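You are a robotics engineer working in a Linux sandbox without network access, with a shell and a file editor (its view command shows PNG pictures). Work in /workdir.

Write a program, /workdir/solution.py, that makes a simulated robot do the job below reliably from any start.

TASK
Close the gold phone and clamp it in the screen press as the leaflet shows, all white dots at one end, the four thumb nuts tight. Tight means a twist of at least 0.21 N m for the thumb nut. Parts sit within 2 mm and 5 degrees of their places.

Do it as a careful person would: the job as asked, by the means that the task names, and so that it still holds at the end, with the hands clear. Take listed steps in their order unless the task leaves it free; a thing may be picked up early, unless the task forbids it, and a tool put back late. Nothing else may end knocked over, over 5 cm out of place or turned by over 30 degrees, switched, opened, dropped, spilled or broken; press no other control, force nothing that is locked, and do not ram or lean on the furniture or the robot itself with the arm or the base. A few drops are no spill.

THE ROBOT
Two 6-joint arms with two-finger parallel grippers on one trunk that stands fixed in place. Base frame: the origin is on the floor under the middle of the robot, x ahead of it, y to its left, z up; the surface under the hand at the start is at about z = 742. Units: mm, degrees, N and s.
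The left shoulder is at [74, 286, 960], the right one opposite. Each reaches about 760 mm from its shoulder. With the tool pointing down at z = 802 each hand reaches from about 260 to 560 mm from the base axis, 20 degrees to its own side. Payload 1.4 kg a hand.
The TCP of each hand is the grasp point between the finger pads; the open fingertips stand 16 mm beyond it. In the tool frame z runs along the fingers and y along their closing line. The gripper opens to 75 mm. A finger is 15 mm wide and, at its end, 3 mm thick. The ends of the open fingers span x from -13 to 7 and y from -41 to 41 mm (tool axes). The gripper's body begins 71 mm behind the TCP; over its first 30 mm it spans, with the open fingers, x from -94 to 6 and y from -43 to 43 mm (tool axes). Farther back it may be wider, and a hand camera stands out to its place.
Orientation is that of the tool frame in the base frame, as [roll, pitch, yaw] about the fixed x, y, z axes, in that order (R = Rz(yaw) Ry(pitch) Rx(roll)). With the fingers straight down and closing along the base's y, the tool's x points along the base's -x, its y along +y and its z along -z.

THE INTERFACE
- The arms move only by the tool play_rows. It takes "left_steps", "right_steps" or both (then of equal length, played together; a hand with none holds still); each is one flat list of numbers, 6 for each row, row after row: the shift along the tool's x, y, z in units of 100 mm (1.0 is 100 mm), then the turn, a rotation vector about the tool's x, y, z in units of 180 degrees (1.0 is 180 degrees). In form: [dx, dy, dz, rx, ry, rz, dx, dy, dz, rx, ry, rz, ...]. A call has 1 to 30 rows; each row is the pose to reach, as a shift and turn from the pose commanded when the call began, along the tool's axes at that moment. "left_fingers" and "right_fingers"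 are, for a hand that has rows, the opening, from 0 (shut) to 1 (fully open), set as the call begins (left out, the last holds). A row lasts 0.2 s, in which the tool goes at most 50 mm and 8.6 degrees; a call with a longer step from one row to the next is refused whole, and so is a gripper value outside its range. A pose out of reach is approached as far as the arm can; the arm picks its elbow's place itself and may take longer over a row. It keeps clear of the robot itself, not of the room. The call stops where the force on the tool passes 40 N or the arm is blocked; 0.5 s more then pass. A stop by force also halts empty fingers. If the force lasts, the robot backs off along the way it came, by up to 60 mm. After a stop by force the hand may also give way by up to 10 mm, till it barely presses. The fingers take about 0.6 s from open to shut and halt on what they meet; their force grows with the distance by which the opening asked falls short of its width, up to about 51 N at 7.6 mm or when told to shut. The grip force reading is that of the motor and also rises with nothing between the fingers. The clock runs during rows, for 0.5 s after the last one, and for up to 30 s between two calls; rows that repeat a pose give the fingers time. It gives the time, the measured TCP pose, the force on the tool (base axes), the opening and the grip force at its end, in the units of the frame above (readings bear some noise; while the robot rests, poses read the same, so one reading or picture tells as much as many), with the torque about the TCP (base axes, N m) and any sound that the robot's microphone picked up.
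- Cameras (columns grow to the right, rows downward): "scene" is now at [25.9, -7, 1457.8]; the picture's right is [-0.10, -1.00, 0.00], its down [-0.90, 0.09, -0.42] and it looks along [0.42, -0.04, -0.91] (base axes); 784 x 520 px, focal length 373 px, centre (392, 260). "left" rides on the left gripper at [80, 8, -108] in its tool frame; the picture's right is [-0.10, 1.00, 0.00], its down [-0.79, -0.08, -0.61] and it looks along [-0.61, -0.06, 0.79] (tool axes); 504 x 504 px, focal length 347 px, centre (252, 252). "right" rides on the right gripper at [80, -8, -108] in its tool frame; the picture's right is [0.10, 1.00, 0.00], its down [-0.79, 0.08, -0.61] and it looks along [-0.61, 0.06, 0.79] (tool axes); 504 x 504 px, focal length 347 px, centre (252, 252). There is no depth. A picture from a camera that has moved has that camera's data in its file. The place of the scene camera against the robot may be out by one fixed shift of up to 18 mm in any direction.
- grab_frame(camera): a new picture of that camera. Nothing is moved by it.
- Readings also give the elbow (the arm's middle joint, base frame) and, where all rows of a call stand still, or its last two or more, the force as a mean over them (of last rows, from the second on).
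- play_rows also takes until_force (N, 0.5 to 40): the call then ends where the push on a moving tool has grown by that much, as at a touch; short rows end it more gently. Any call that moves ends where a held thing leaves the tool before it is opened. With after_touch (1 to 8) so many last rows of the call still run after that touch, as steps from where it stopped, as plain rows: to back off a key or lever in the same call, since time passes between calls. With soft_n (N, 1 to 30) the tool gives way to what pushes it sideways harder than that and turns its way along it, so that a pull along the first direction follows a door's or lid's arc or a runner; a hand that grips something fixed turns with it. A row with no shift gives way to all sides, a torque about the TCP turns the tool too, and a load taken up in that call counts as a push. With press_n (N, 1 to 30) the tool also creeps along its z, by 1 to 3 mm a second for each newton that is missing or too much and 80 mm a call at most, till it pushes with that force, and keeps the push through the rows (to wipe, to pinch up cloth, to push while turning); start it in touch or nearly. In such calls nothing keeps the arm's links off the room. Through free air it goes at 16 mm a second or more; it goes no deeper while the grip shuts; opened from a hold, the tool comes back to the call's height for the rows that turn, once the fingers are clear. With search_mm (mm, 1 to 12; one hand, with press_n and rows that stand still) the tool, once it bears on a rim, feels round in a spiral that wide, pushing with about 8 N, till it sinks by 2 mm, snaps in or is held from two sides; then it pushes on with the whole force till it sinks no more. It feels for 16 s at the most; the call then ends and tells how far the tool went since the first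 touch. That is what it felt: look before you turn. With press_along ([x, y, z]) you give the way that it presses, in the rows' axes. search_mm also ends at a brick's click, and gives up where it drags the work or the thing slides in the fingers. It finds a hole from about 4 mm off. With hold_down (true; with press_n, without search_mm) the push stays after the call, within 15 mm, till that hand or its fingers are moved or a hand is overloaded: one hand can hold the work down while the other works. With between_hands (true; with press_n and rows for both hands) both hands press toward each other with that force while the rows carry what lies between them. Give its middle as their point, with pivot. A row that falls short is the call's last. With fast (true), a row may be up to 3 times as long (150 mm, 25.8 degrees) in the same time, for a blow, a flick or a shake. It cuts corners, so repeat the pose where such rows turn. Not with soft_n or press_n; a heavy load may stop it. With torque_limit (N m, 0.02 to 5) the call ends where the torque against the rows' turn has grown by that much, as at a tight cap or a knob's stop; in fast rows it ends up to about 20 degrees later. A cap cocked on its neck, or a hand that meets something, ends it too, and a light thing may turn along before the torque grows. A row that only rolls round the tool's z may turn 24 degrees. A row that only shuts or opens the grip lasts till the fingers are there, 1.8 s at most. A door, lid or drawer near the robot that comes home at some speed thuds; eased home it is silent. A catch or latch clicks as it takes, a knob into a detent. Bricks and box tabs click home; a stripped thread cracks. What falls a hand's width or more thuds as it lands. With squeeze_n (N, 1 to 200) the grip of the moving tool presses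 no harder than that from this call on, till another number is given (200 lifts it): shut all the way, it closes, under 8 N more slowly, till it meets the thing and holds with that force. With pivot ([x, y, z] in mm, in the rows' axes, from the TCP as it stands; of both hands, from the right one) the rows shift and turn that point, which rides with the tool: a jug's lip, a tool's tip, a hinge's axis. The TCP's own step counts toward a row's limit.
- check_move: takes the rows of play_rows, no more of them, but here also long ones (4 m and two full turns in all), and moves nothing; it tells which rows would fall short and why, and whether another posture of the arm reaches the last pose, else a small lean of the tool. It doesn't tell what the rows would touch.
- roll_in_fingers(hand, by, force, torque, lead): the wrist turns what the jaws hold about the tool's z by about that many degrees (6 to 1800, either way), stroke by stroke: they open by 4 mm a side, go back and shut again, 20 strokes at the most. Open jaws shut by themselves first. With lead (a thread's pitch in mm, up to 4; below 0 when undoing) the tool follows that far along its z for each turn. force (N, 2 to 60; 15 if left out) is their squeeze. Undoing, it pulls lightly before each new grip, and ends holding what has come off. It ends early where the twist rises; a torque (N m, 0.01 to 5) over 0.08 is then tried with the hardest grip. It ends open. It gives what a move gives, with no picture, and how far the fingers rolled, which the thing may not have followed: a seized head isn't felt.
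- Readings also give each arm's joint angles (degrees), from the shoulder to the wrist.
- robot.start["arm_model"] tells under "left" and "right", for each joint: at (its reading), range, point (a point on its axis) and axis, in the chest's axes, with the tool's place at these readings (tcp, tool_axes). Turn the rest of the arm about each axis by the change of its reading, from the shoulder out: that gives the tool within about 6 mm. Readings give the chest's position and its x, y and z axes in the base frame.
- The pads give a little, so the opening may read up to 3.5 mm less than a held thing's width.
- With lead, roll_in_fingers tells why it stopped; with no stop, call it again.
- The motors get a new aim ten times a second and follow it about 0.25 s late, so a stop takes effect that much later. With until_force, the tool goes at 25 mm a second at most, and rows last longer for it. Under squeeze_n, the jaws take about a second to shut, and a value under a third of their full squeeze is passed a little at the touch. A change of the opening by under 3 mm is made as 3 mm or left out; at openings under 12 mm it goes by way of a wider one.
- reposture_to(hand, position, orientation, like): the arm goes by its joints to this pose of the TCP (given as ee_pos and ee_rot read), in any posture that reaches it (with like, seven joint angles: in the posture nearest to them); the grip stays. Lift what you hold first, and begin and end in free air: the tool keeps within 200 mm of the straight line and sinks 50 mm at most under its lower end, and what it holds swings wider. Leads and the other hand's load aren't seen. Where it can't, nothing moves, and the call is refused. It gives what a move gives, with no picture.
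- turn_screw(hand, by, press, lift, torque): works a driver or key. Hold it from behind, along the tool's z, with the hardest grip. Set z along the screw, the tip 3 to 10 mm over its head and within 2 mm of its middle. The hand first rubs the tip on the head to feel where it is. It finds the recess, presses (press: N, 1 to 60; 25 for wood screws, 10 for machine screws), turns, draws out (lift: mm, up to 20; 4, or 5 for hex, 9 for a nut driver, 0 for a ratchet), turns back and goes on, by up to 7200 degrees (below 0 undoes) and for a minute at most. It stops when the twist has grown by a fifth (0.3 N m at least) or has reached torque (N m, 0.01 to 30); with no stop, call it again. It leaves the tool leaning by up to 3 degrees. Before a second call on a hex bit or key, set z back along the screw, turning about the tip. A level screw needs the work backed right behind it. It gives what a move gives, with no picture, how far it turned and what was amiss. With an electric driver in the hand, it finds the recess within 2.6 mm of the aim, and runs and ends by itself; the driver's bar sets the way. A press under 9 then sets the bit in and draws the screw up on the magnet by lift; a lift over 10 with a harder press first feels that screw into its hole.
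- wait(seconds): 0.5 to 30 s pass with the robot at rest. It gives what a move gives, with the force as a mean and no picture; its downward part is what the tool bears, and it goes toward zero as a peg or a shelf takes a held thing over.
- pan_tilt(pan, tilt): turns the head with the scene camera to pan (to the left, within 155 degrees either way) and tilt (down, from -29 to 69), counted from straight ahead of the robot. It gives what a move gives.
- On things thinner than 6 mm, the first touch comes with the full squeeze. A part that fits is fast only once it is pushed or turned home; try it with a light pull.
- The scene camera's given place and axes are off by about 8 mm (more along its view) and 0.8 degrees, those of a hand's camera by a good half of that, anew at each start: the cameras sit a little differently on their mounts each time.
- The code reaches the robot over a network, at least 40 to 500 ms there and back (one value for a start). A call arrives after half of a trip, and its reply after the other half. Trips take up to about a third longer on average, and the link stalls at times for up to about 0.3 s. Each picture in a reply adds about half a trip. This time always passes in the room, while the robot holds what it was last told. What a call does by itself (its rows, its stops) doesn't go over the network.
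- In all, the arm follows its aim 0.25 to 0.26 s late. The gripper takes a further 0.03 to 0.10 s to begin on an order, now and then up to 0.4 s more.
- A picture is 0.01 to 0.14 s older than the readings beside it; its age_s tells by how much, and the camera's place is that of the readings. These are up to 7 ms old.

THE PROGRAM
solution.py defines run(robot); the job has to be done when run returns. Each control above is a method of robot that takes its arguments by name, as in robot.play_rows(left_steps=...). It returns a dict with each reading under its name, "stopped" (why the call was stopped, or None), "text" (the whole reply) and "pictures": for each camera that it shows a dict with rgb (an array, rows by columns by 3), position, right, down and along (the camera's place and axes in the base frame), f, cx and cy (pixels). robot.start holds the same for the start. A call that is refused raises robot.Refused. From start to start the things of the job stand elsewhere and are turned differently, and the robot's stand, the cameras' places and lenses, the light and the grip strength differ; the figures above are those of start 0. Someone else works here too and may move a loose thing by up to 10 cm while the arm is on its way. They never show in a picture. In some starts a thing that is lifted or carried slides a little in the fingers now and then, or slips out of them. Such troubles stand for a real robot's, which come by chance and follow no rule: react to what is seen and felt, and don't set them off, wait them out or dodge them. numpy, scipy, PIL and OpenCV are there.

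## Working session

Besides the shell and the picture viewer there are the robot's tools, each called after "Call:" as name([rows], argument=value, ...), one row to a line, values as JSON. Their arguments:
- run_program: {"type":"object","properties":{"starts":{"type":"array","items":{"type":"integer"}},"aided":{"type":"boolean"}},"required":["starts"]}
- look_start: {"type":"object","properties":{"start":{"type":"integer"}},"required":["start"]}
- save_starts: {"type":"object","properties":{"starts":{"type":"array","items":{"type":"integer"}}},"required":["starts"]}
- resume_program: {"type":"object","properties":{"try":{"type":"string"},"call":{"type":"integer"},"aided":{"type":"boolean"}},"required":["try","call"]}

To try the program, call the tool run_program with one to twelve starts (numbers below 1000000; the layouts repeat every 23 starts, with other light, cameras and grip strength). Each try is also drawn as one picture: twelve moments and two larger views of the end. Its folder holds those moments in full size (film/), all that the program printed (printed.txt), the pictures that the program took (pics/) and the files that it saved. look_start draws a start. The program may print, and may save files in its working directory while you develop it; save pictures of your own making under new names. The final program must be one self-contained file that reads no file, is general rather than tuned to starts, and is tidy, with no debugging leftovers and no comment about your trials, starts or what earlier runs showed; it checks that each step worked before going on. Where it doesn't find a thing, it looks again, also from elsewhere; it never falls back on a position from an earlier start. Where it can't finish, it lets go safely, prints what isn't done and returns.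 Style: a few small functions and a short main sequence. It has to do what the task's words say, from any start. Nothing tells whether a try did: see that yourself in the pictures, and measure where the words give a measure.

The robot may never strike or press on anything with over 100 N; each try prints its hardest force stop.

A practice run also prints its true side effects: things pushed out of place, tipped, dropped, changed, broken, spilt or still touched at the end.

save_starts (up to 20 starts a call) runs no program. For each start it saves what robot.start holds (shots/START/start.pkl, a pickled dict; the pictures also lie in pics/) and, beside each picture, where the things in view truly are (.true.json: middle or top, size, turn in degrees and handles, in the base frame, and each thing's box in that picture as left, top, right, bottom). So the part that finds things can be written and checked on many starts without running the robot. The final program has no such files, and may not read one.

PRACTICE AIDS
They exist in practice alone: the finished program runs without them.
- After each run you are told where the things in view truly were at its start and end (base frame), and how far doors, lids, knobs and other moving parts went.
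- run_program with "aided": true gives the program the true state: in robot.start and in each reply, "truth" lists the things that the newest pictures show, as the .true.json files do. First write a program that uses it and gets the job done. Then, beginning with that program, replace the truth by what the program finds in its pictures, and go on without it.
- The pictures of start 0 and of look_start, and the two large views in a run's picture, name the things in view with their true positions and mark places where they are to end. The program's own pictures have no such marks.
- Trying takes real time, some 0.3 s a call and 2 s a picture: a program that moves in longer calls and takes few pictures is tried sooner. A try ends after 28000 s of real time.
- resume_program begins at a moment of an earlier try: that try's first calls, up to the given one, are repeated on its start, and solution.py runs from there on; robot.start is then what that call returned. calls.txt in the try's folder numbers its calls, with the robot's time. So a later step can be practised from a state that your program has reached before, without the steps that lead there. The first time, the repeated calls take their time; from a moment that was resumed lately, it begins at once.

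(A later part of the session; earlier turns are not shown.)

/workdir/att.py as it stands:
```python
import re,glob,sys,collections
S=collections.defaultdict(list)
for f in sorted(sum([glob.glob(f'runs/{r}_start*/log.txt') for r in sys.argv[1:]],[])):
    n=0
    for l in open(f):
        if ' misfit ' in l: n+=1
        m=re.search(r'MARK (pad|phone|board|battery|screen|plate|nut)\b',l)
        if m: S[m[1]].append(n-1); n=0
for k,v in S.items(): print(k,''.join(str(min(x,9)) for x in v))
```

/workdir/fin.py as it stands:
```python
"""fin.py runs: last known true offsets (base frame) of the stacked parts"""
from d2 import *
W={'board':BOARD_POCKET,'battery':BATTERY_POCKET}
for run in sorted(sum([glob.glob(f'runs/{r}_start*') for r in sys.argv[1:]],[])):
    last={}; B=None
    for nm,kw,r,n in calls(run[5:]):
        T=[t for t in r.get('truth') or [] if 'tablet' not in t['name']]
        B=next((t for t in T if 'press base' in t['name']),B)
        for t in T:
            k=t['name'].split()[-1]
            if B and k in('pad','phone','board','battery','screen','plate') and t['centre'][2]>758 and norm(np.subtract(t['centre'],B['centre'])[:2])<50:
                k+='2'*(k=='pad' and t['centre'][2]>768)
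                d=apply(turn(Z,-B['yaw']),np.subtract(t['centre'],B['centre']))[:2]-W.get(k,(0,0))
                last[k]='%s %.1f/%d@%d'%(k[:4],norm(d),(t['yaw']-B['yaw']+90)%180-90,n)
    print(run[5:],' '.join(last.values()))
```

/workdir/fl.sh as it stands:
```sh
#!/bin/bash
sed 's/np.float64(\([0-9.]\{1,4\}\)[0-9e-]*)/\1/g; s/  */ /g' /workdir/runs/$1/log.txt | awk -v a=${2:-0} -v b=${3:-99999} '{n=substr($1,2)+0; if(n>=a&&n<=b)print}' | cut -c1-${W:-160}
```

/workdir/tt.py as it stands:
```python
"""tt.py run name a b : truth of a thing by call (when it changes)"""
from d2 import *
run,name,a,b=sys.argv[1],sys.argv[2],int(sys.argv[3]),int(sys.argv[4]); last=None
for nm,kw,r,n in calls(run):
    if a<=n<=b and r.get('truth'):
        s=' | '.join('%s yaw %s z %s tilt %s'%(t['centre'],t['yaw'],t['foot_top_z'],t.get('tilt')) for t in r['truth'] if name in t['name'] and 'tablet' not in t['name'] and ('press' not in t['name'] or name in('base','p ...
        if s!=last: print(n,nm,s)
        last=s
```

Call:
run_program(starts=[0,3,5,6,8,12,18,19,21,22], aided=true)

```text
start 0: the program ran to its end; ended at 1631 s after 887 calls; force stops 0; side effects: none; picture: runs/029_start0/film.png
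truly, at the start (base frame, mm): screen press base middle [466.0, 72.0, 770.0], turned -66.0 degrees; pressing pad middle [201.0, 60.0, 744.0], turned -45.0 degrees; open gold phone middle [592.0, -31.0, 745.0], turned 53.0 degrees; small logic board middle [487.0, -309.0, 744.0], turned -64.0 degrees; narrow silver battery middle [465.0, -212.0, 744.0], turned 163.0 degrees; small phone screen middle [647.0, -95.0, 751.0], turned 45.0 degrees; pressing pad middle [373.0, -59.0, 744.0], turned 108.0 degrees; press plate middle [332.0, 198.0, 756.0], turned 45.0 degrees; thumb nut middle [493.0, -138.0, 749.0], turned 6.0 degrees; thumb nut middle [538.0, -168.0, 749.0], turned 140.0 degrees; thumb nut middle [532.0, -271.0, 749.0], turned -129.0 degrees; thumb nut middle [307.0, 21.0, 749.0], turned 98.0 degrees; tablet main board middle [152.0, 258.0, 751.0], turned -45.0 degrees; tablet battery middle [255.0, 304.0, 745.0], turned -45.0 degrees; tablet battery middle [198.0, 361.0, 745.0], turned -45.0 degrees; press leaflet middle [591.0, 265.0, 873.0], turned -48.0 degrees
truly, at the end (base frame, mm): screen press base middle [466.0, 72.0, 770.0], turned -67.0 degrees; press plate middle [465.0, 72.0, 791.0], turned 113.0 degrees; thumb nut middle [536.0, 24.0, 790.0], turned 9.0 degrees; thumb nut middle [396.0, 121.0, 790.0], turned 149.0 degrees; thumb nut middle [454.0, -11.0, 790.0], turned -91.0 degrees; thumb nut middle [479.0, 156.0, 790.0], turned 112.0 degrees; tablet battery middle [198.0, 361.0, 745.0], turned -45.0 degrees; tablet battery middle [255.0, 304.0, 745.0], turned -45.0 degrees; tablet main board middle [152.0, 258.0, 751.0], turned -45.0 degrees; open tablet middle [57.0, 467.0, 755.0], turned -45.0 degrees; tablet leaflet middle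 [218.0, 628.0, 873.0], turned -45.0 degrees; press leaflet middle [591.0, 265.0, 873.0], turned -48.0 degrees

start 3: the program ran to its end; ended at 1569 s after 983 calls; force stops 0; side effects: none; picture: runs/029_start3/film.png
truly, at the start (base frame, mm): screen press base middle [559.0, 240.0, 770.0], turned -44.0 degrees; pressing pad middle [269.0, 190.0, 744.0], turned -49.0 degrees; open gold phone middle [643.0, 99.0, 745.0], turned 43.0 degrees; small logic board middle [539.0, 36.0, 744.0], turned 117.0 degrees; narrow silver battery middle [568.0, -88.0, 744.0], turned -140.0 degrees; small phone screen middle [712.0, 46.0, 751.0], turned 43.0 degrees; pressing pad middle [402.0, 106.0, 744.0], turned 36.0 degrees; press plate middle [367.0, 298.0, 756.0], turned 47.0 degrees; thumb nut middle [451.0, 36.0, 749.0], turned -142.0 degrees; thumb nut middle [500.0, -64.0, 749.0], turned -179.0 degrees; thumb nut middle [623.0, -31.0, 749.0], turned -152.0 degrees; thumb nut middle [447.0, 216.0, 749.0], turned -28.0 degrees; shield can middle [194.0, 322.0, 744.0], turned -45.0 degrees; tablet main board middle [223.0, 400.0, 751.0], turned -45.0 degrees; tablet battery middle [325.0, 445.0, 745.0], turned -45.0 degrees; tablet battery middle [269.0, 502.0, 745.0], turned -45.0 degrees
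truly, at the end (base frame, mm): screen press base middle [559.0, 240.0, 770.0], turned -44.0 degrees; press plate middle [558.0, 240.0, 791.0], turned 135.0 degrees; thumb nut middle [642.0, 221.0, 790.0], turned -150.0 degrees; thumb nut middle [539.0, 322.0, 790.0], turned -159.0 degrees; thumb nut middle [579.0, 157.0, 790.0], turned -139.0 degrees; thumb nut middle [476.0, 258.0, 790.0], turned 122.0 degrees; tablet main board middle [223.0, 400.0, 751.0], turned -45.0 degrees; shield can middle [194.0, 322.0, 744.0], turned -45.0 degrees; tablet battery middle [269.0, 502.0, 745.0], turned -45.0 degrees; tablet battery middle [325.0, 445.0, 745.0], turned -45.0 degrees; open tablet middle [127.0, 608.0, 755.0], turned -45.0 degrees; tablet speaker middle [4.0, 527.0, 745.0], turned -45.0 degrees; tablet leaflet middle [289.0, 770.0, 873.0], turned -45.0 degrees

start 5: the program ran to its end; ended at 1456 s after 953 calls; force stops 0; side effects: none; picture: runs/029_start5/film.png
truly, at the start (base frame, mm): screen press base middle [494.0, 186.0, 770.0], turned 136.0 degrees; pressing pad middle [247.0, 148.0, 744.0], turned -42.0 degrees; open gold phone middle [621.0, 77.0, 745.0], turned 38.0 degrees; small logic board middle [697.0, -43.0, 744.0], turned -95.0 degrees; narrow silver battery middle [398.0, -40.0, 744.0], turned 44.0 degrees; small phone screen middle [682.0, 11.0, 751.0], turned 45.0 degrees; pressing pad middle [389.0, 75.0, 744.0], turned -68.0 degrees; press plate middle [368.0, 304.0, 756.0], turned 45.0 degrees; thumb nut middle [484.0, -24.0, 749.0], turned 63.0 degrees; thumb nut middle [575.0, -59.0, 749.0], turned 115.0 degrees; thumb nut middle [451.0, -71.0, 749.0], turned 94.0 degrees; thumb nut middle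 [271.0, 231.0, 749.0], turned -165.0 degrees; tablet battery middle [290.0, 410.0, 745.0], turned -45.0 degrees; tablet main board middle [187.0, 364.0, 751.0], turned -45.0 degrees; tablet battery middle [233.0, 467.0, 745.0], turned -45.0 degrees; press leaflet middle [691.0, 331.0, 873.0], turned -44.0 degrees
truly, at the end (base frame, mm): screen press base middle [494.0, 186.0, 770.0], turned 136.0 degrees; press plate middle [494.0, 186.0, 791.0], turned 135.0 degrees; thumb nut middle [515.0, 104.0, 790.0], turned 37.0 degrees; thumb nut middle [474.0, 269.0, 790.0], turned 136.0 degrees; thumb nut middle [411.0, 204.0, 790.0], turned -32.0 degrees; thumb nut middle [577.0, 169.0, 790.0], turned -132.0 degrees; tablet main board middle [187.0, 364.0, 751.0], turned -45.0 degrees; tablet battery middle [233.0, 467.0, 745.0], turned -45.0 degrees; tablet battery middle [290.0, 410.0, 745.0], turned -45.0 degrees; open tablet middle [92.0, 573.0, 755.0], turned -45.0 degrees; tablet leaflet middle [254.0, 734.0, 873.0], turned -45.0 degrees

start 6: the program crashed; ended at 2401 s after 1229 calls; force stops 0; side effects: none; picture: runs/029_start6/film.png
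truly, at the start (base frame, mm): screen press base middle [450.0, 239.0, 770.0], turned 56.0 degrees; pressing pad middle [230.0, 230.0, 744.0], turned -45.0 degrees; open gold phone middle [617.0, 145.0, 745.0], turned 39.0 degrees; small logic board middle [691.0, 13.0, 743.0], turned -119.0 degrees; narrow silver battery middle [518.0, 101.0, 744.0], turned -52.0 degrees; small phone screen middle [674.0, 86.0, 751.0], turned 43.0 degrees; pressing pad middle [339.0, 120.0, 744.0], turned -45.0 degrees; press plate middle [368.0, 375.0, 756.0], turned 45.0 degrees; thumb nut middle [450.0, 74.0, 749.0], turned 98.0 degrees; thumb nut middle [537.0, 5.0, 749.0], turned 69.0 degrees; thumb nut middle [504.0, -41.0, 749.0], turned -158.0 degrees; thumb nut middle [258.0, 299.0, 749.0], turned -87.0 degrees; tablet battery middle [290.0, 481.0, 745.0], turned -45.0 degrees; tablet main board middle [187.0, 435.0, 751.0], turned -45.0 degrees; tablet battery middle [233.0, 537.0, 745.0], turned -45.0 degrees; press leaflet middle [687.0, 376.0, 873.0], turned -44.0 degrees
truly, at the end (base frame, mm): screen press base middle [449.0, 239.0, 770.0], turned 56.0 degrees; pressing pad middle [450.0, 240.0, 760.0], turned 56.0 degrees; press plate middle [450.0, 239.0, 791.0], turned 56.0 degrees; thumb nut middle [452.0, 325.0, 790.0], turned -102.0 degrees; thumb nut middle [372.0, 205.0, 790.0], turned 62.0 degrees; thumb nut middle [527.0, 274.0, 790.0], turned -142.0 degrees; thumb nut middle [447.0, 154.0, 790.0], turned -113.0 degrees; tablet battery middle [290.0, 481.0, 745.0], turned -45.0 degrees; tablet main board middle [187.0, 435.0, 751.0], turned -45.0 degrees; press leaflet middle [687.0, 376.0, 873.0], turned -44.0 degrees
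Traceback (most recent call last):
  File "solution.py", line 1665, in run
    action(bench, *details)
    ~~~~~~^^^^^^^^^^^^^^^^^
  File "solution.py", line 1616, in tighten_all
    if max(persist(bench, bench.base, lambda _: tighten(bench, nut, most), 4) for nut in nuts) < 6:
       ~~~^^^^^^^^^^^^^^^^^^^^^^^^^^^^^^^^^^^^^^^^^^^^^^^^^^^^^^^^^^^^^^^^^^^^^^^^^^^^^^^^^^^^
  File "solution.py", line 1616, in <genexpr>
    if max(persist(bench, bench.base, lambda _: tighten(bench, nut, most), 4) for nut in nuts) < 6:
           ~~~~~~~^^^^^^^^^^^^^^^^^^^^^^^^^^^^^^^^^^^^^^^^^^^^^^^^^^^^^^^^^^^
  File "solution.py", line 1426, in persist
    if result := step(count):
                 ~~~~^^^^^^^
  File "solution.py", line 1616, in <lambda>
    if max(persist(bench, bench.base, lambda _: tighten(bench, nut, most), 4) for nut in nuts) < 6:
                                                ~~~~~~~^^^^^^^^^^^^^^^^^^
  File "solution.py", line 1590, in tighten
    reach_nut(bench, arm, nut, holds[0])
    ~~~~~~~~~^^^^^^^^^^^^^^^^^^^^^^^^^^^
  File "solution.py", line 1517, in reach_nut
    arm.steer(nut.pose @ hold, 2, 1.2)
    ~~~~~~~~~^^^^^^^^^^^^^^^^^^^^^^^^^
  File "solution.py", line 737, in steer
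    self.ease(self.joints + self.sag() + np.clip(lag, -FRICTION - 1.2, FRICTION + 1.2))
    ~~~~~~~~~^^^^^^^^^^^^^^^^^^^^^^^^^^^^^^^^^^^^^^^^^^^^^^^^^^^^^^^^^^^^^^^^^^^^^^^^^^
  File "solution.py", line 713, in ease
    stop = self.play(joints + np.outer((0.55, 0.2, 0), self.aim - joints))
  File "solution.py", line 669, in play
    reply = self.robot.play_rows(**{self.side + "_steps": rows.ravel().tolist()}, **options)
  File "solution.py", line 1709, in call
    if _os.path.exists('/workdir/STOP') or _os.path.exists('STOP') or _DEV['t'] > float(open('/workdir/limit.txt').read()): raise RuntimeError('dev cut-off')
                                                                                                                            ^^^^^^^^^^^^^^^^^^^^^^^^^^^^^^^^^
RuntimeError: dev cut-off

start 8: the program ran to its end; ended at 1284 s after 748 calls; force stops 0; side effects: none; picture: runs/029_start8/film.png
truly, at the start (base frame, mm): screen press base middle [428.0, 255.0, 770.0], turned -56.0 degrees; pressing pad middle [357.0, 147.0, 744.0], turned -48.0 degrees; open gold phone middle [544.0, 153.0, 745.0], turned 38.0 degrees; small logic board middle [457.0, -118.0, 744.0], turned 22.0 degrees; narrow silver battery middle [350.0, 9.0, 744.0], turned 62.0 degrees; small phone screen middle [609.0, 93.0, 751.0], turned 45.0 degrees; pressing pad middle [269.0, 120.0, 744.0], turned -45.0 degrees; press plate middle [295.0, 384.0, 756.0], turned 46.0 degrees; thumb nut middle [466.0, 69.0, 749.0], turned -64.0 degrees; thumb nut middle [415.0, -29.0, 749.0], turned -167.0 degrees; thumb nut middle [467.0, 0.0, 749.0], turned -146.0 degrees; thumb nut middle [212.0, 239.0, 749.0], turned 91.0 degrees; tablet battery middle [219.0,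 481.0, 745.0], turned -45.0 degrees; press leaflet middle [671.0, 364.0, 873.0], turned -45.0 degrees
truly, at the end (base frame, mm): screen press base middle [428.0, 255.0, 770.0], turned -56.0 degrees; press plate middle [428.0, 256.0, 791.0], turned 124.0 degrees; thumb nut middle [351.0, 290.0, 790.0], turned 136.0 degrees; thumb nut middle [505.0, 221.0, 790.0], turned -117.0 degrees; thumb nut middle [425.0, 340.0, 790.0], turned 59.0 degrees; thumb nut middle [431.0, 171.0, 790.0], turned -69.0 degrees; tablet battery middle [219.0, 481.0, 745.0], turned -45.0 degrees; tablet battery middle [163.0, 537.0, 745.0], turned -45.0 degrees; antenna block middle [-60.0, 520.0, 745.0], turned -45.0 degrees; open tablet middle [21.0, 643.0, 755.0], turned -45.0 degrees; tablet speaker middle [-103.0, 562.0, 745.0], turned -45.0 degrees; tablet leaflet middle [183.0, 805.0, 873.0], turned -45.0 degrees

start 12: the program ran to its end; ended at 1614 s after 1125 calls; force stops 0; side effects: none; picture: runs/029_start12/film.png
truly, at the start (base frame, mm): screen press base middle [508.0, 122.0, 770.0], turned -50.0 degrees; pressing pad middle [257.0, 107.0, 744.0], turned -34.0 degrees; open gold phone middle [610.0, 22.0, 745.0], turned 46.0 degrees; small logic board middle [433.0, -5.0, 744.0], turned -133.0 degrees; narrow silver battery middle [447.0, -93.0, 744.0], turned -127.0 degrees; small phone screen middle [676.0, -59.0, 751.0], turned 49.0 degrees; pressing pad middle [341.0, -19.0, 744.0], turned -43.0 degrees; press plate middle [366.0, 219.0, 756.0], turned 43.0 degrees; thumb nut middle [487.0, -144.0, 749.0], turned -11.0 degrees; thumb nut middle [581.0, -139.0, 749.0], turned 44.0 degrees; thumb nut middle [629.0, -190.0,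 747.0], turned 60.0 degrees; thumb nut middle [403.0, 36.0, 749.0], turned -137.0 degrees; tablet main board middle [187.0, 293.0, 751.0], turned -45.0 degrees; tablet battery middle [290.0, 339.0, 745.0], turned -45.0 degrees; tablet battery middle [233.0, 396.0, 745.0], turned -45.0 degrees; press leaflet middle [629.0, 319.0, 873.0], turned -45.0 degrees
truly, at the end (base frame, mm): screen press base middle [508.0, 122.0, 770.0], turned -50.0 degrees; press plate middle [507.0, 122.0, 791.0], turned -50.0 degrees; thumb nut middle [427.0, 148.0, 790.0], turned -14.0 degrees; thumb nut middle [496.0, 206.0, 790.0], turned -25.0 degrees; thumb nut middle [519.0, 38.0, 790.0], turned 95.0 degrees; thumb nut middle [588.0, 95.0, 790.0], turned -154.0 degrees; tablet battery middle [233.0, 396.0, 745.0], turned -45.0 degrees; tablet main board middle [187.0, 293.0, 751.0], turned -45.0 degrees; tablet battery middle [290.0, 339.0, 745.0], turned -45.0 degrees; open tablet middle [92.0, 502.0, 755.0], turned -45.0 degrees; tablet leaflet middle [254.0, 664.0, 873.0], turned -45.0 degrees

start 18: the program ran to its end; ended at 1346 s after 840 calls; force stops 0; side effects: none; picture: runs/029_start18/film.png
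truly, at the start (base frame, mm): screen press base middle [503.0, 272.0, 770.0], turned 116.0 degrees; pressing pad middle [230.0, 230.0, 744.0], turned -45.0 degrees; open gold phone middle [624.0, 154.0, 745.0], turned 40.0 degrees; small logic board middle [533.0, -112.0, 744.0], turned 162.0 degrees; narrow silver battery middle [453.0, 46.0, 744.0], turned -58.0 degrees; small phone screen middle [674.0, 84.0, 751.0], turned 43.0 degrees; pressing pad middle [378.0, 159.0, 744.0], turned -87.0 degrees; press plate middle [355.0, 384.0, 756.0], turned 47.0 degrees; thumb nut middle [537.0, 75.0, 749.0], turned 83.0 degrees; thumb nut middle [565.0, -12.0, 749.0], turned -167.0 degrees; thumb nut middle [490.0, -71.0, 749.0], turned 88.0 degrees; thumb nut middle [287.0, 276.0, 749.0], turned -70.0 degrees; tablet main board middle [187.0, 435.0, 751.0], turned -45.0 degrees; tablet battery middle [290.0, 481.0, 745.0], turned -45.0 degrees; tablet battery middle [233.0, 537.0, 745.0], turned -45.0 degrees; press leaflet middle [603.0, 460.0, 873.0], turned -45.0 degrees
truly, at the end (base frame, mm): screen press base middle [503.0, 272.0, 770.0], turned 116.0 degrees; press plate middle [503.0, 271.0, 791.0], turned 116.0 degrees; thumb nut middle [432.0, 317.0, 790.0], turned -92.0 degrees; thumb nut middle [575.0, 226.0, 790.0], turned -122.0 degrees; thumb nut middle [494.0, 187.0, 790.0], turned 94.0 degrees; thumb nut middle [513.0, 356.0, 790.0], turned -28.0 degrees; tablet main board middle [187.0, 435.0, 751.0], turned -45.0 degrees; tablet battery middle [290.0, 481.0, 745.0], turned -45.0 degrees; tablet battery middle [233.0, 537.0, 745.0], turned -45.0 degrees; antenna block middle [11.0, 520.0, 745.0], turned -45.0 degrees; open tablet middle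 [92.0, 643.0, 755.0], turned -45.0 degrees; tablet speaker middle [-32.0, 562.0, 745.0], turned -45.0 degrees; press leaflet middle [603.0, 460.0, 873.0], turned -45.0 degrees

start 19: the program ran to its end; ended at 1467 s after 861 calls; force stops 0; side effects: none; picture: runs/029_start19/film.png
truly, at the start (base frame, mm): screen press base middle [463.0, 196.0, 770.0], turned 143.0 degrees; pressing pad middle [208.0, 180.0, 744.0], turned -47.0 degrees; open gold phone middle [594.0, 116.0, 745.0], turned 44.0 degrees; small logic board middle [506.0, -94.0, 744.0], turned 79.0 degrees; narrow silver battery middle [434.0, -26.0, 744.0], turned 161.0 degrees; small phone screen middle [643.0, 54.0, 751.0], turned 45.0 degrees; pressing pad middle [360.0, 80.0, 744.0], turned -173.0 degrees; press plate middle [341.0, 330.0, 756.0], turned 49.0 degrees; thumb nut middle [457.0, 30.0, 749.0], turned -124.0 degrees; thumb nut middle [503.0, 2.0, 749.0], turned -143.0 degrees; thumb nut middle [578.0, -22.0, 749.0], turned 152.0 degrees; thumb nut middle [249.0, 240.0, 749.0], turned -109.0 degrees; tablet main board middle [152.0, 400.0, 751.0], turned -45.0 degrees; tablet battery middle [255.0, 445.0, 745.0], turned -45.0 degrees; press leaflet middle [581.0, 404.0, 873.0], turned -44.0 degrees; tablet battery middle [198.0, 502.0, 745.0], turned -45.0 degrees
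truly, at the end (base frame, mm): screen press base middle [463.0, 196.0, 770.0], turned 142.0 degrees; press plate middle [462.0, 196.0, 791.0], turned 142.0 degrees; thumb nut middle [378.0, 204.0, 790.0], turned -127.0 degrees; thumb nut middle [492.0, 116.0, 790.0], turned -146.0 degrees; thumb nut middle [433.0, 276.0, 790.0], turned 168.0 degrees; thumb nut middle [547.0, 188.0, 790.0], turned -102.0 degrees; tablet main board middle [152.0, 400.0, 751.0], turned -45.0 degrees; tablet battery middle [255.0, 445.0, 745.0], turned -45.0 degrees; tablet battery middle [198.0, 502.0, 745.0], turned -45.0 degrees; open tablet middle [57.0, 608.0, 755.0], turned -45.0 degrees; tablet speaker middle [-67.0, 527.0, 745.0], turned -45.0 degrees; tablet leaflet middle [218.0, 770.0, 873.0], turned -45.0 degrees; press leaflet middle [581.0, 404.0, 873.0], turned -44.0 degrees

start 21: the program ran to its end; ended at 1610 s after 1035 calls; force stops 0; side effects: none; picture: runs/029_start21/film.png
truly, at the start (base frame, mm): screen press base middle [499.0, 46.0, 770.0], turned -43.0 degrees; pressing pad middle [252.0, 11.0, 744.0], turned -37.0 degrees; open gold phone middle [620.0, -62.0, 745.0], turned 46.0 degrees; small logic board middle [594.0, -241.0, 744.0], turned -23.0 degrees; narrow silver battery middle [417.0, -11.0, 744.0], turned 139.0 degrees; small phone screen middle [682.0, -131.0, 751.0], turned 45.0 degrees; pressing pad middle [347.0, -112.0, 744.0], turned -10.0 degrees; press plate middle [368.0, 163.0, 756.0], turned 45.0 degrees; thumb nut middle [476.0, -147.0, 749.0], turned -21.0 degrees; thumb nut middle [568.0, -184.0, 749.0], turned -179.0 degrees; thumb nut middle [484.0, -221.0, 749.0], turned -66.0 degrees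; thumb nut middle [326.0, 36.0, 749.0], turned 151.0 degrees; tablet main board middle [187.0, 223.0, 751.0], turned -45.0 degrees; tablet battery middle [290.0, 269.0, 745.0], turned -45.0 degrees; tablet battery middle [233.0, 325.0, 745.0], turned -45.0 degrees; press leaflet middle [676.0, 200.0, 873.0], turned -43.0 degrees
truly, at the end (base frame, mm): screen press base middle [499.0, 46.0, 770.0], turned -43.0 degrees; press plate middle [499.0, 46.0, 791.0], turned -44.0 degrees; thumb nut middle [416.0, 63.0, 790.0], turned 126.0 degrees; thumb nut middle [520.0, -36.0, 790.0], turned -173.0 degrees; thumb nut middle [478.0, 128.0, 790.0], turned -43.0 degrees; thumb nut middle [582.0, 29.0, 790.0], turned 156.0 degrees; tablet battery middle [233.0, 325.0, 745.0], turned -45.0 degrees; open tablet middle [92.0, 431.0, 755.0], turned -45.0 degrees; tablet leaflet middle [254.0, 593.0, 873.0], turned -45.0 degrees; tablet battery middle [290.0, 269.0, 745.0], turned -45.0 degrees; tablet main board middle [187.0, 223.0, 751.0], turned -45.0 degrees

start 22: the program ran to its end; ended at 2053 s after 1379 calls; force stops 0; side effects: none; picture: runs/029_start22/film.png
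truly, at the start (base frame, mm): screen press base middle [529.0, 82.0, 770.0], turned -54.0 degrees; pressing pad middle [266.0, 52.0, 744.0], turned -41.0 degrees; open gold phone middle [633.0, -47.0, 745.0], turned -139.0 degrees; small logic board middle [546.0, -254.0, 744.0], turned -126.0 degrees; narrow silver battery middle [518.0, -179.0, 744.0], turned 145.0 degrees; small phone screen middle [706.0, -104.0, 751.0], turned 46.0 degrees; pressing pad middle [387.0, -35.0, 744.0], turned 33.0 degrees; press plate middle [403.0, 198.0, 756.0], turned 45.0 degrees; thumb nut middle [495.0, -98.0, 749.0], turned 172.0 degrees; thumb nut middle [601.0, -172.0, 749.0], turned 141.0 degrees; thumb nut middle [621.0, -258.0, 749.0], turned 157.0 degrees; thumb nut middle [295.0, 118.0, 749.0], turned 152.0 degrees; shield can middle [194.0, 180.0, 744.0], turned -45.0 degrees; tablet main board middle [223.0, 258.0, 751.0], turned -45.0 degrees; tablet battery middle [325.0, 304.0, 745.0], turned -45.0 degrees; tablet battery middle [269.0, 361.0, 745.0], turned -45.0 degrees
truly, at the end (base frame, mm): screen press base middle [529.0, 82.0, 770.0], turned -54.0 degrees; press plate middle [529.0, 82.0, 791.0], turned 126.0 degrees; thumb nut middle [451.0, 113.0, 790.0], turned -170.0 degrees; thumb nut middle [523.0, 166.0, 790.0], turned -50.0 degrees; thumb nut middle [536.0, -3.0, 790.0], turned -149.0 degrees; thumb nut middle [608.0, 51.0, 790.0], turned 173.0 degrees; open tablet middle [127.0, 467.0, 755.0], turned -45.0 degrees; tablet battery middle [269.0, 361.0, 745.0], turned -45.0 degrees; tablet main board middle [223.0, 258.0, 751.0], turned -45.0 degrees; tablet battery middle [325.0, 304.0, 745.0], turned -45.0 degrees; tablet leaflet middle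 [289.0, 628.0, 873.0], turned -45.0 degrees; shield can middle [194.0, 180.0, 744.0], turned -45.0 degrees
```

```bash
cd /workdir; cp -r s s_v4; cat runs/029_*/printed.txt | grep -v "^ \|Traceback" | head; python3 fin.py 029 2>&1 | tail -12; python3 att.py 029 2>&1 | tail -12; grep -c TROUBLE runs/029_*/log.txt; grep -h TROUBLE runs/029_*/log.txt | cut -d' ' -f4- | sort | uniq -c
```

```text
RuntimeError: dev cut-off
029_start0 pad2 1.0/0@565 pad 0.0/0@565 phon 1.0/0@565 boar 1.7/-1@252 batt 0.9/-1@565 scre 1.0/0@565 plat 1.0/0@887
029_start12 pad2 0.0/0@1124 pad 1.4/0@1125 phon 1.0/0@1124 boar 0.6/0@1124 batt 0.9/0@1124 scre 1.0/0@1124 plat 1.0/0@1125
029_start18 pad2 1.0/0@840 pad 1.0/0@840 phon 0.0/0@840 boar 0.3/0@839 batt 0.2/0@839 scre 0.0/0@840 plat 1.0/0@840
029_start19 pad2 0.0/0@861 pad 0.0/0@860 phon 0.0/0@860 boar 0.1/-1@240 batt 0.0/0@240 scre 0.0/0@860 plat 1.0/0@861
029_start21 pad2 0.0/-1@1034 pad 0.0/0@1034 phon 0.0/0@1034 boar 0.8/0@1034 batt 0.5/0@1034 scre 0.0/-1@1034 plat 0.0/-1@1035
029_start22 pad2 2.2/0@880 pad 1.0/0@1379 phon 1.0/0@915 boar 0.4/1@880 batt 1.5/0@880 scre 1.0/0@880 plat 0.0/0@1379
029_start3 pad2 1.0/-1@983 pad 0.0/0@982 phon 0.0/-1@982 boar 0.2/0@982 batt 0.4/-1@983 scre 1.4/-1@982 plat 1.0/-1@983
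029_start5 pad2 0.0/0@952 pad 0.0/0@952 phon 1.0/0@952 boar 0.9/0@953 batt 1.4/0@952 scre 1.0/0@952 plat 0.0/-1@953
029_start6 pad2 1.0/0@368 pad 1.4/0@1229 phon 0.0/0@1229 boar 0.7/0@368 batt 1.3/0@368 scre 0.0/0@1229 plat 1.0/0@1229
029_start8 pad2 0.0/-1@748 pad 1.0/0@748 phon 1.4/0@748 boar 0.8/0@747 batt 0.6/0@748 scre 1.0/0@748 plat 1.0/0@748
pad 112111121251121311111
phone 1111211111
board 1111111122
battery 1121111121
screen 1211111111
plate 1111211111
nut 11221411112212211111111112111111133212111
runs/029_start0/log.txt:1
runs/029_start12/log.txt:0
runs/029_start18/log.txt:0
runs/029_start19/log.txt:1
runs/029_start21/log.txt:0
runs/029_start22/log.txt:2
runs/029_start3/log.txt:0
runs/029_start5/log.txt:2
runs/029_start6/log.txt:7
runs/029_start8/log.txt:0
      2 a nut was not gripped
      1 the board is not where it was
      1 the left arm was stopped: stopped in row 6 (left hand): the held thing left the tool; the commanded pose is now the measured one
      1 the left arm was stopped: stopped in row 8 (left hand): the held thing left the tool; the commanded pose is now the measured one
      1 the nut is not where it was
      3 the nut was not gripped
      1 the pad does not go down
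      1 the right arm has no free way
      1 the right arm was stopped: stopped in row 4 (right hand): the held thing left the tool; the commanded pose is now the measured one
      1 the right arm was stopped: stopped in row 9 (right hand): the arm was blocked (hand on something outside); the commanded pose is now the measured one
```

```bash
cd /workdir && cat tw.sh; cat nutturns.py; for r in runs/029_*; do echo $r $(grep tightened $r/log.txt | awk '{printf "%d/%.2f ", $4, $5}'); done
```

```text
#!/bin/bash
# tw.sh run a b : compact view of the tightening
W=200 ./fl.sh $1 $2 $3 | sed 's/\.0\b//g; s/\[\([0-9]*\) [0-9]*s\]/\1/' | awk '/ twist /{printf "%s/%s ", $3,$9; next} / stroke /{s=$0; sub(/\[.*\] true yaw/,"y",s); printf "\n%s  :: ", s; next} /tightened|TROUBLE|strokes/{printf "\n%s", $0}'; echo
"""nt.py run : total turn of each nut since it came to the thread's start"""
from d2 import *
run=sys.argv[1]; st={}; out={k:[] for k in range(4)}
for nm,kw,r,n in calls(run):
    T=r.get('truth') or []
    for t in T:
        if t['name']=='screen press base': B=shift(*t['centre'][:2],742)@turn(Z,t['yaw']); by=t['yaw']
    for t in T:
        if t['name']=='thumb nut':
            p=apply(inv(B),t['centre']); d=norm(STUDS[[0,2,1,3]]-p[:2],axis=1); k=d.argmin(); y=t['yaw']-by
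            if d.min()<4 and t['foot_top_z'][0]<792:
                if k not in st: st[k]=[y,0,0]; out[k].append('on at %d y%d z%d;'%(n,y,t['foot_top_z'][0]))
                dy=(st[k][0]-y+100)%360-100; st[k][0]=y; st[k][1]+=dy
                if abs(st[k][1]-st[k][2])>float(sys.argv[2]) and st[k][1]>float(sys.argv[3]): out[k].append('%d:%d/%d'%(n,st[k][1],t['centre'][2])); st[k][2]=st[k][1]
for k in st: print(k,' '.join(out[k]),'END',st[k][1])
runs/029_start0 23/0.43 20/0.35 30/-0.01 30/0.19 1/0.35 1/0.44 19/0.42 1/0.35 3/0.36 3/0.39 1/0.42 3/0.48
runs/029_start12 30/0.09 30/0.15 30/0.03 30/0.13 13/0.35 12/0.37 16/0.37 2/0.36 1/0.36 5/0.35 2/0.36 2/0.35
runs/029_start18 24/0.37 30/0.25 30/-0.00 30/0.06 1/0.39 7/0.35 13/0.41 12/0.36 1/0.46 4/0.39 1/0.43 1/0.35
runs/029_start19 30/0.21 26/0.37 30/-0.01 11/0.34 1/0.35 6/0.38 17/0.34 1/0.38 4/0.38 6/0.43 3/0.36 1/0.39 1/0.35 1/0.45 1/0.39 2/0.37
runs/029_start21 30/0.22 23/0.38 30/0.13 30/0.06 9/0.37 2/0.39 9/0.35 12/0.37 1/0.38 4/0.37 3/0.41 3/0.43
runs/029_start22 30/-0.05 30/0.33 30/0.07 30/0.04 45/0.06 1/0.46 13/0.38 16/0.46 60/0.22 2/0.35 1/0.36 4/0.36 9/0.35 5/0.37 3/0.39 3/0.36 1/0.38 5/0.47 3/0.42 1/0.40
runs/029_start3 30/0.05 16/0.34 30/0.17 12/0.37 15/0.37 3/0.39 7/0.37 3/0.41 5/0.46 1/0.35 7/0.34 2/0.42 4/0.48 1/0.47 2/0.37 3/0.35
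runs/029_start5 30/0.13 30/0.12 30/0.20 8/0.35 9/0.35 13/0.49 11/0.52 4/0.36 1/0.38 4/0.34 1/0.42 1/0.46
runs/029_start6 30/-0.01 30/0.19 19/0.36 17/0.35 45/-0.01 3/0.35 1/0.36 4/0.42 60/-0.01 5/0.35 3/0.36 6/0.37 90/0.01 1/0.53 3/0.54 1/0.41 90/-0.02 1/0.38
runs/029_start8 30/0.16 17/0.40 30/-0.04 30/0.30 7/0.37 4/0.38 15/0.41 1/0.34 3/0.35 2/0.34 5/0.43 4/0.37
```

```bash
cd /workdir && for r in runs/029_*; do echo ${r#runs/} $(python3 nutturns.py ${r#runs/} 100000 0 2>&1 | sed 's/on at [0-9]* y[-0-9]* //'); done; cat lg.sh fl.sh; grep -n "TROUBLE\|MARK\|behind\|found nut" runs/029_start6/log.txt | cut -d: -f2- | cut -c1-150 | tail -62 | head -48
```

```text
029_start0 0 z790; END 2180.0 1 z790; END 2176.0 2 z790; END 2183.0 3 z790; END 2177.0
029_start12 0 z790; END 2180.0 1 z791; END 2206.0 2 z790; END 2198.0 3 z790; END 2156.0
029_start18 0 z791; END 2187.0 1 z790; END 2172.0 2 z790; END 2184.0 3 z790; END 2176.0
029_start19 0 z791; END 2181.0 1 z790; END 2179.0 2 z790; END 2186.0 3 z791; END 2173.0
029_start21 0 z790; END 2179.0 1 z790; END 2179.0 2 z790; END 2182.0 3 z790; END 2175.0
029_start22 0 z790; END 2179.0 1 z790; END 2179.0 2 z790; END 2182.0 3 z790; END 2177.0
029_start3 0 z790; END 2182.0 1 z791; END 2180.0 2 z790; END 2190.0 3 z791; END 2171.0
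029_start5 0 z790; END 2185.0 1 z790; END 2175.0 2 z791; END 2204.0 3 z790; END 2161.0
029_start6 0 z783; END 3087.0 1 z790; END 2187.0 2 z790; END 2178.0 3 z790; END 2179.0
029_start8 0 z790; END 2176.0 1 z790; END 2178.0 2 z790; END 2181.0 3 z790; END 2180.0
#!/bin/bash
# lg.sh run [from to] : short log
grep -v "steer\|route\| pic \|twist\|stroke \| gap \|pick miss\|  grip\|find " /workdir/runs/$1/log.txt | sed 's/np.float64(\([0-9.]\{1,4\}\)[0-9e-]*)/\1/g; s/  */ /g' | awk -v a=${2:-0} -v b=${3:-99999} '{n=substr($1,2)+0; if(n>=a&&n<=b)print}' | cut -c1-${W:-150}
#!/bin/bash
sed 's/np.float64(\([0-9.]\{1,4\}\)[0-9e-]*)/\1/g; s/  */ /g' /workdir/runs/$1/log.txt | awk -v a=${2:-0} -v b=${3:-99999} '{n=substr($1,2)+0; if(n>=a&&n<=b)print}' | cut -c1-${W:-160}
[5 9s] found nut [240.55 284.4  742.  ] -4.01 0.00 1.00 1.84 4
[5 9s] found nut [518.16 -12.95 742.  ] -4.00 0.00 0.99 1.84 3
[5 9s] found nut [484.71 -59.48 742.  ] -3.86 0.00 1.00 1.83 2
[29 72s] MARK calibrated
[57 124s] MARK pad
[67 148s] TROUBLE the left arm was stopped: stopped in row 6 (left hand): the held thing left the tool; the commanded pose is now the measured one
[67 148s] MARK trouble
[108 230s] MARK phone
[126 274s] MARK pushed
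[148 330s] MARK pushed
[213 455s] MARK board
[254 527s] MARK battery
[310 633s] MARK screen
[332 674s] MARK pad
[357 718s] MARK plate
[362 728s] TROUBLE the nut is not where it was
[362 728s] MARK trouble
[369 742s] found nut [362.44  52.69 742.  ] -7.76 0.00 1.00 1.87 3
[380 768s] TROUBLE the left arm was stopped: stopped in row 8 (left hand): the held thing left the tool; the commanded pose is now the measured one
[380 768s] MARK trouble
[387 781s] found nut [327.61 134.62 742.  ] 3.45 0.00 1.00 1.82 3
[414 833s] MARK nut
[425 856s] TROUBLE the nut was not gripped
[425 856s] MARK trouble
[432 869s] found nut [426.66 302.64 791.85] 51.43 0.57 0.91 1.58 3
[435 876s] not found nut [434.69 309.44 790.44] 52.18 1.62 0.59 1.25 27
[445 898s] TROUBLE the nut was not gripped
[445 898s] MARK trouble
[510 1021s] MARK nut
[515 1040s] TROUBLE a nut was not gripped
[515 1040s] MARK trouble
[527 1070s] TROUBLE a nut was not gripped
[527 1070s] MARK trouble
[583 1216s]   behind -3.27 0.66
[584 1219s] MARK run down
[656 1346s] MARK nut
[680 1438s]   behind -0.09 0.80
[681 1441s] MARK run down
[734 1533s] MARK nut
[758 1623s]   behind 0.23 0.84
[759 1626s] MARK run down
[796 1693s] MARK nut
[828 1796s]   behind 0.17 0.77
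[829 1799s] MARK run down
[854 1836s] MARK tight
[877 1870s] MARK tight
[901 1904s] MARK tight
[918 1929s] MARK tight
```

```bash
cd /workdir; ./fl.sh 029_start6 380 416 | grep -v steer | cut -c1-170 | head -50; python3 tt.py 029_start6 "thumb nut" 386 388 | head; sed -n 78,119p s/b_shapes.py
```

```text
[380 768s] STOPPED stopped in row 8 (left hand): the held thing left the tool; the commanded pose is now the measured one
[380 768s] TROUBLE the left arm was stopped: stopped in row 8 (left hand): the held thing left the tool; the commanded pose is now the measured one
[380 768s] MARK trouble
[383 773s] route 22.00 0.00 15.09 [70.33 15.09]
[387 781s] pic 94 mat:1.00/21 base:0.92/68 plate:0.89/121 nut:0.00/33 nut:1.00/36 nut:0.99/29 nut:1.00/30
[387 781s] find nut [327.56 134.6 742.13] 3.45 0.00 1.00 33.32 0.82
[387 781s] find nut [327.61 134.62 742. ] 3.45 0.00 1.00 33.31 0.82
[387 781s] found nut [327.61 134.62 742. ] 3.45 0.00 1.00 1.82 3
[387 781s] pic 94 mat:1.00/21 base:0.92/68 plate:0.89/121 nut:1.00/33 nut:1.00/36 nut:0.99/29 nut:1.00/30
[387 781s] plan nut left direct off -1 az 120 lean 8 0.01 0.01 0.02 [-30. 32. 103. 40. 2. 28.] [ 2. 38. 79. 57. -1. 7.]
[388 784s] vantage 0.03 300.00 0.00 100.00 0.00
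[388 784s] route 10.00 0.00 14.31 [14.31 53.18]
[390 788s] pic 95 mat:1.00/7 robot:0.94/39 robot:0.87/46 base:0.95/120 plate:0.93/156 nut:0.91/79
[390 788s] route 3.00 1.30 11.13 [53.95 11.13]
[392 791s] pic 96 robot:0.62/39 robot:0.84/41 base:0.76/79 plate:0.84/102 nut:0.75/76
[394 796s] pick miss [ 1.26 -1.03 1.44 -0.11 -0.33 0.24]
[395 799s] grip nut 28.00 25.50
[396 799s] pic 97 robot:0.16/32 robot:0.87/33 base:0.61/60 plate:0.77/41 nut:0.47/53
[396 799s] pic 97 robot:0.17/32 robot:0.89/33 base:0.60/61 plate:0.77/41 nut:0.77/53
[396 799s] second look [0.47, 0.60] [0.77, 0.60]
[396 799s] held [ 2.27 -0.01 -0.21 0.05 -1.4 1.19] 0.77
[397 802s] route 10.00 0.00 17.00 [17. 32.5]
[399 807s] pic 98 mat:0.66/7 robot:0.81/41 robot:0.81/39 base:0.80/89 plate:0.89/176 nut:0.50/54
[399 807s] pic 98 mat:0.85/8 robot:0.83/42 robot:0.81/39 base:0.83/89 plate:0.89/174 nut:0.73/53
[399 807s] second look [0.50, 0.80] [0.72, 0.83]
[401 810s] pic 99 mat:1.00/6 robot:0.89/40 robot:0.86/40 base:0.76/81 plate:0.86/155 nut:0.70/54
[411 828s] pic 100 mat:1.00/6 robot:0.88/39 robot:0.86/42 base:0.73/77 plate:0.82/150 nut:0.70/54
[411 828s] misfit nut [ 0.27 0.23 -0.68 -0.1 0.72 0.41] 0.70
[414 833s] pic 101 mat:0.92/7 robot:0.92/47 robot:0.91/49 base:0.84/86 plate:0.85/171 nut:0.33/76
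[414 833s] pic 101 mat:0.92/8 robot:0.92/47 robot:0.91/49 base:0.86/86 plate:0.85/171 nut:0.34/77
[414 833s] second look [0.33, 0.83] [0.34, 0.86]
[414 833s] misfit nut [ 0.28 0.72 -0.87 -0.35 0.71 0.39] 0.33
[414 833s] MARK nut
[414 833s] plan nut left direct off 0 az 15 lean 0 0.01 0.01 0.02 [ -3. 34. 87. 61. -0. 106.] [ -4. 34. 87. 61. -1. 106.]
[415 835s] vantage 0.08 260.00 0.00 100.00 0.00
[415 835s] route 0.00 0.00 21.54 [21.54 91.42]
386 wait [347.0, 150.0, 749.0] yaw 49.0 z [742.0, 757.0] tilt 180 | [537.0, 5.0, 749.0] yaw 69.0 z [742.0, 757.0] tilt 0 | [504.0, -41.0, 749.0] yaw -158.0 z [742.0, 757.0] tilt 0 | [258.0, 299.0, 749.0] yaw -87.0 z [742.0, 757.0] tilt 0


BLACK, CHARCOAL, WHITE, STEEL = (30, 30, 30), (45, 45, 45), (220, 218, 210), (170, 170, 170)
CORNERS = np.array([(1, 1), (-1, 1), (-1, -1), (1, -1)])
STUDS, STUD_TOP, GUIDE_TOP, RAIL_HEIGHT = CORNERS * (72.0, 45.0), 55.0, 24.0, 7.0
BOARD_POCKET, BATTERY_POCKET = (-39.0, -3.0), (20.0, 0.0)
SHAPES = {
    "mat": Shape(10, prism(box(-175, 175, -277.5, 277.5), -2, 0, (105, 105, 105), shade=0.8, trust=0.3),
                 prism(box(-205, 440, -308, 295), -30, -2, WHITE, trust=0)),
    "base": Shape(3, prism(rounded(179.7, 121.5, 7.4), 3, 16, (165, 55, 50)),
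                  prism(disc(-79, 0, 7.4), 16, 16.2, WHITE),
                  *corner_guides((0, 0), (62.9, 29.8), 16, 3.4, 16, GUIDE_TOP),
                  *[prism(disc(*stud, 4), 16, 36, (140, 90, 85), shade=0.8, trust=0) for stud in STUDS],
                  *[prism(disc(*stud, 4), 36, STUD_TOP, STEEL, shade=0.8, trust=0.6) for stud in STUDS]),
    "plate": Shape(3, prism(box(-84, 84, -56, 56), 0, 5, (190, 190, 195), shade=0.55),
                   prism(disc(0, 0, 14), 12, 27, CHARCOAL),
                   *[prism(disc(*stud, 5), 5, 5.1, CHARCOAL) for stud in STUDS]),
    "pad": Shape(2.5, prism(rounded(123.8, 57.8, 6.5), 1.1, 5, (235, 95, 45), shade=0.75)),
    "screen": Shape(2.5, prism(rounded(123.8, 57.7, 6.4), 1.2, 3, (42, 42, 42), shade=0.9, trust=0.6),
                    prism(disc(-56, 18, 3.3), 3, 3.1, WHITE, trust=3),
                    prism(box(-57, -55.1, -5.6, 5.6), 3, 3.1, (150, 150, 150), trust=2)),
    "phone": Shape(2.5, prism(rounded(123.5, 57.5, 7), 1, 1.1, (150, 125, 85), trust=0),
                   prism(disc(-52.1, 22.1, 3.15), 1.3, 1.5, WHITE),
                   *rim(rounded(124, 58, 7), rounded(120.4, 54.4, 5.2), 1.2, 6.4, (200, 170, 115), shade=0.42, trust=0.6),
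                   prism(rounded(116, 49.7, 3), 1.1, 1.3, (85, 85, 87), trust=0.3),
                   *corner_guides(BOARD_POCKET, (15.5, 18.5), 7, 1.6, 1.3, 2.2),
                   *corner_guides(BATTERY_POCKET, (34.6, 17.5), 10, 1.6, 1.3, 2.2)),
    "battery": Shape(2, prism(box(-33.6, 33.6, -16.8, 16.8), 1.1, 2.7, STEEL, trust=0),
                     prism(box(21.6, 30.3, -14.9, 14.9), 4, 4.1, (60, 120, 205)),
                     prism(box(-27.9, 33.7, -16.9, 16.9), 0.7, 4, (175, 175, 178), shade=0.55),
                     prism(box(-34, -27.9, -17, 17), 1, 2.8, (205, 135, 55), shade=0.85)),
    "nut": Shape(1.5, prism(disc(0, 0, 13.8, 15), 5, 15, (170, 130, 55), shade=0.6),
                 prism(disc(0, 0, 4.2), 15, 15.1, (30, 22, 10), trust=0.7)),
    "board": Shape(1.5, prism(box(-14.85, 14.85, -17.9, 17.9), 0.3, 2.3, (35, 85, 50), shade=0.75),
                   prism(box(8.45, 13.7, -7.2, 7.2), 2.3, 2.5, (200, 110, 45)),
                   prism(box(-13, 5.1, -16.15, 16.15), 2.3, 4, (150, 148, 142), shade=0.5)),
    "rails": Shape(3, *[prism(box(x - 3, x + 3, -25, 25), 0, RAIL_HEIGHT, CHARCOAL, trust=0) for x in (40, -40)]),
}
SYMMETRY = {"pad": 180, "plate": 180, "nut": 8}
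FINGERS = {side: finger(side) for side in (1, -1)}
PALM = Shape(1, prism(box(-94, 9, -90, 90), -100, -55, CHARCOAL, trust=0))
DECK = Shape(1, prism(box(-200, 178, -455, 455), 870, 895, CHARCOAL, trust=0))
```

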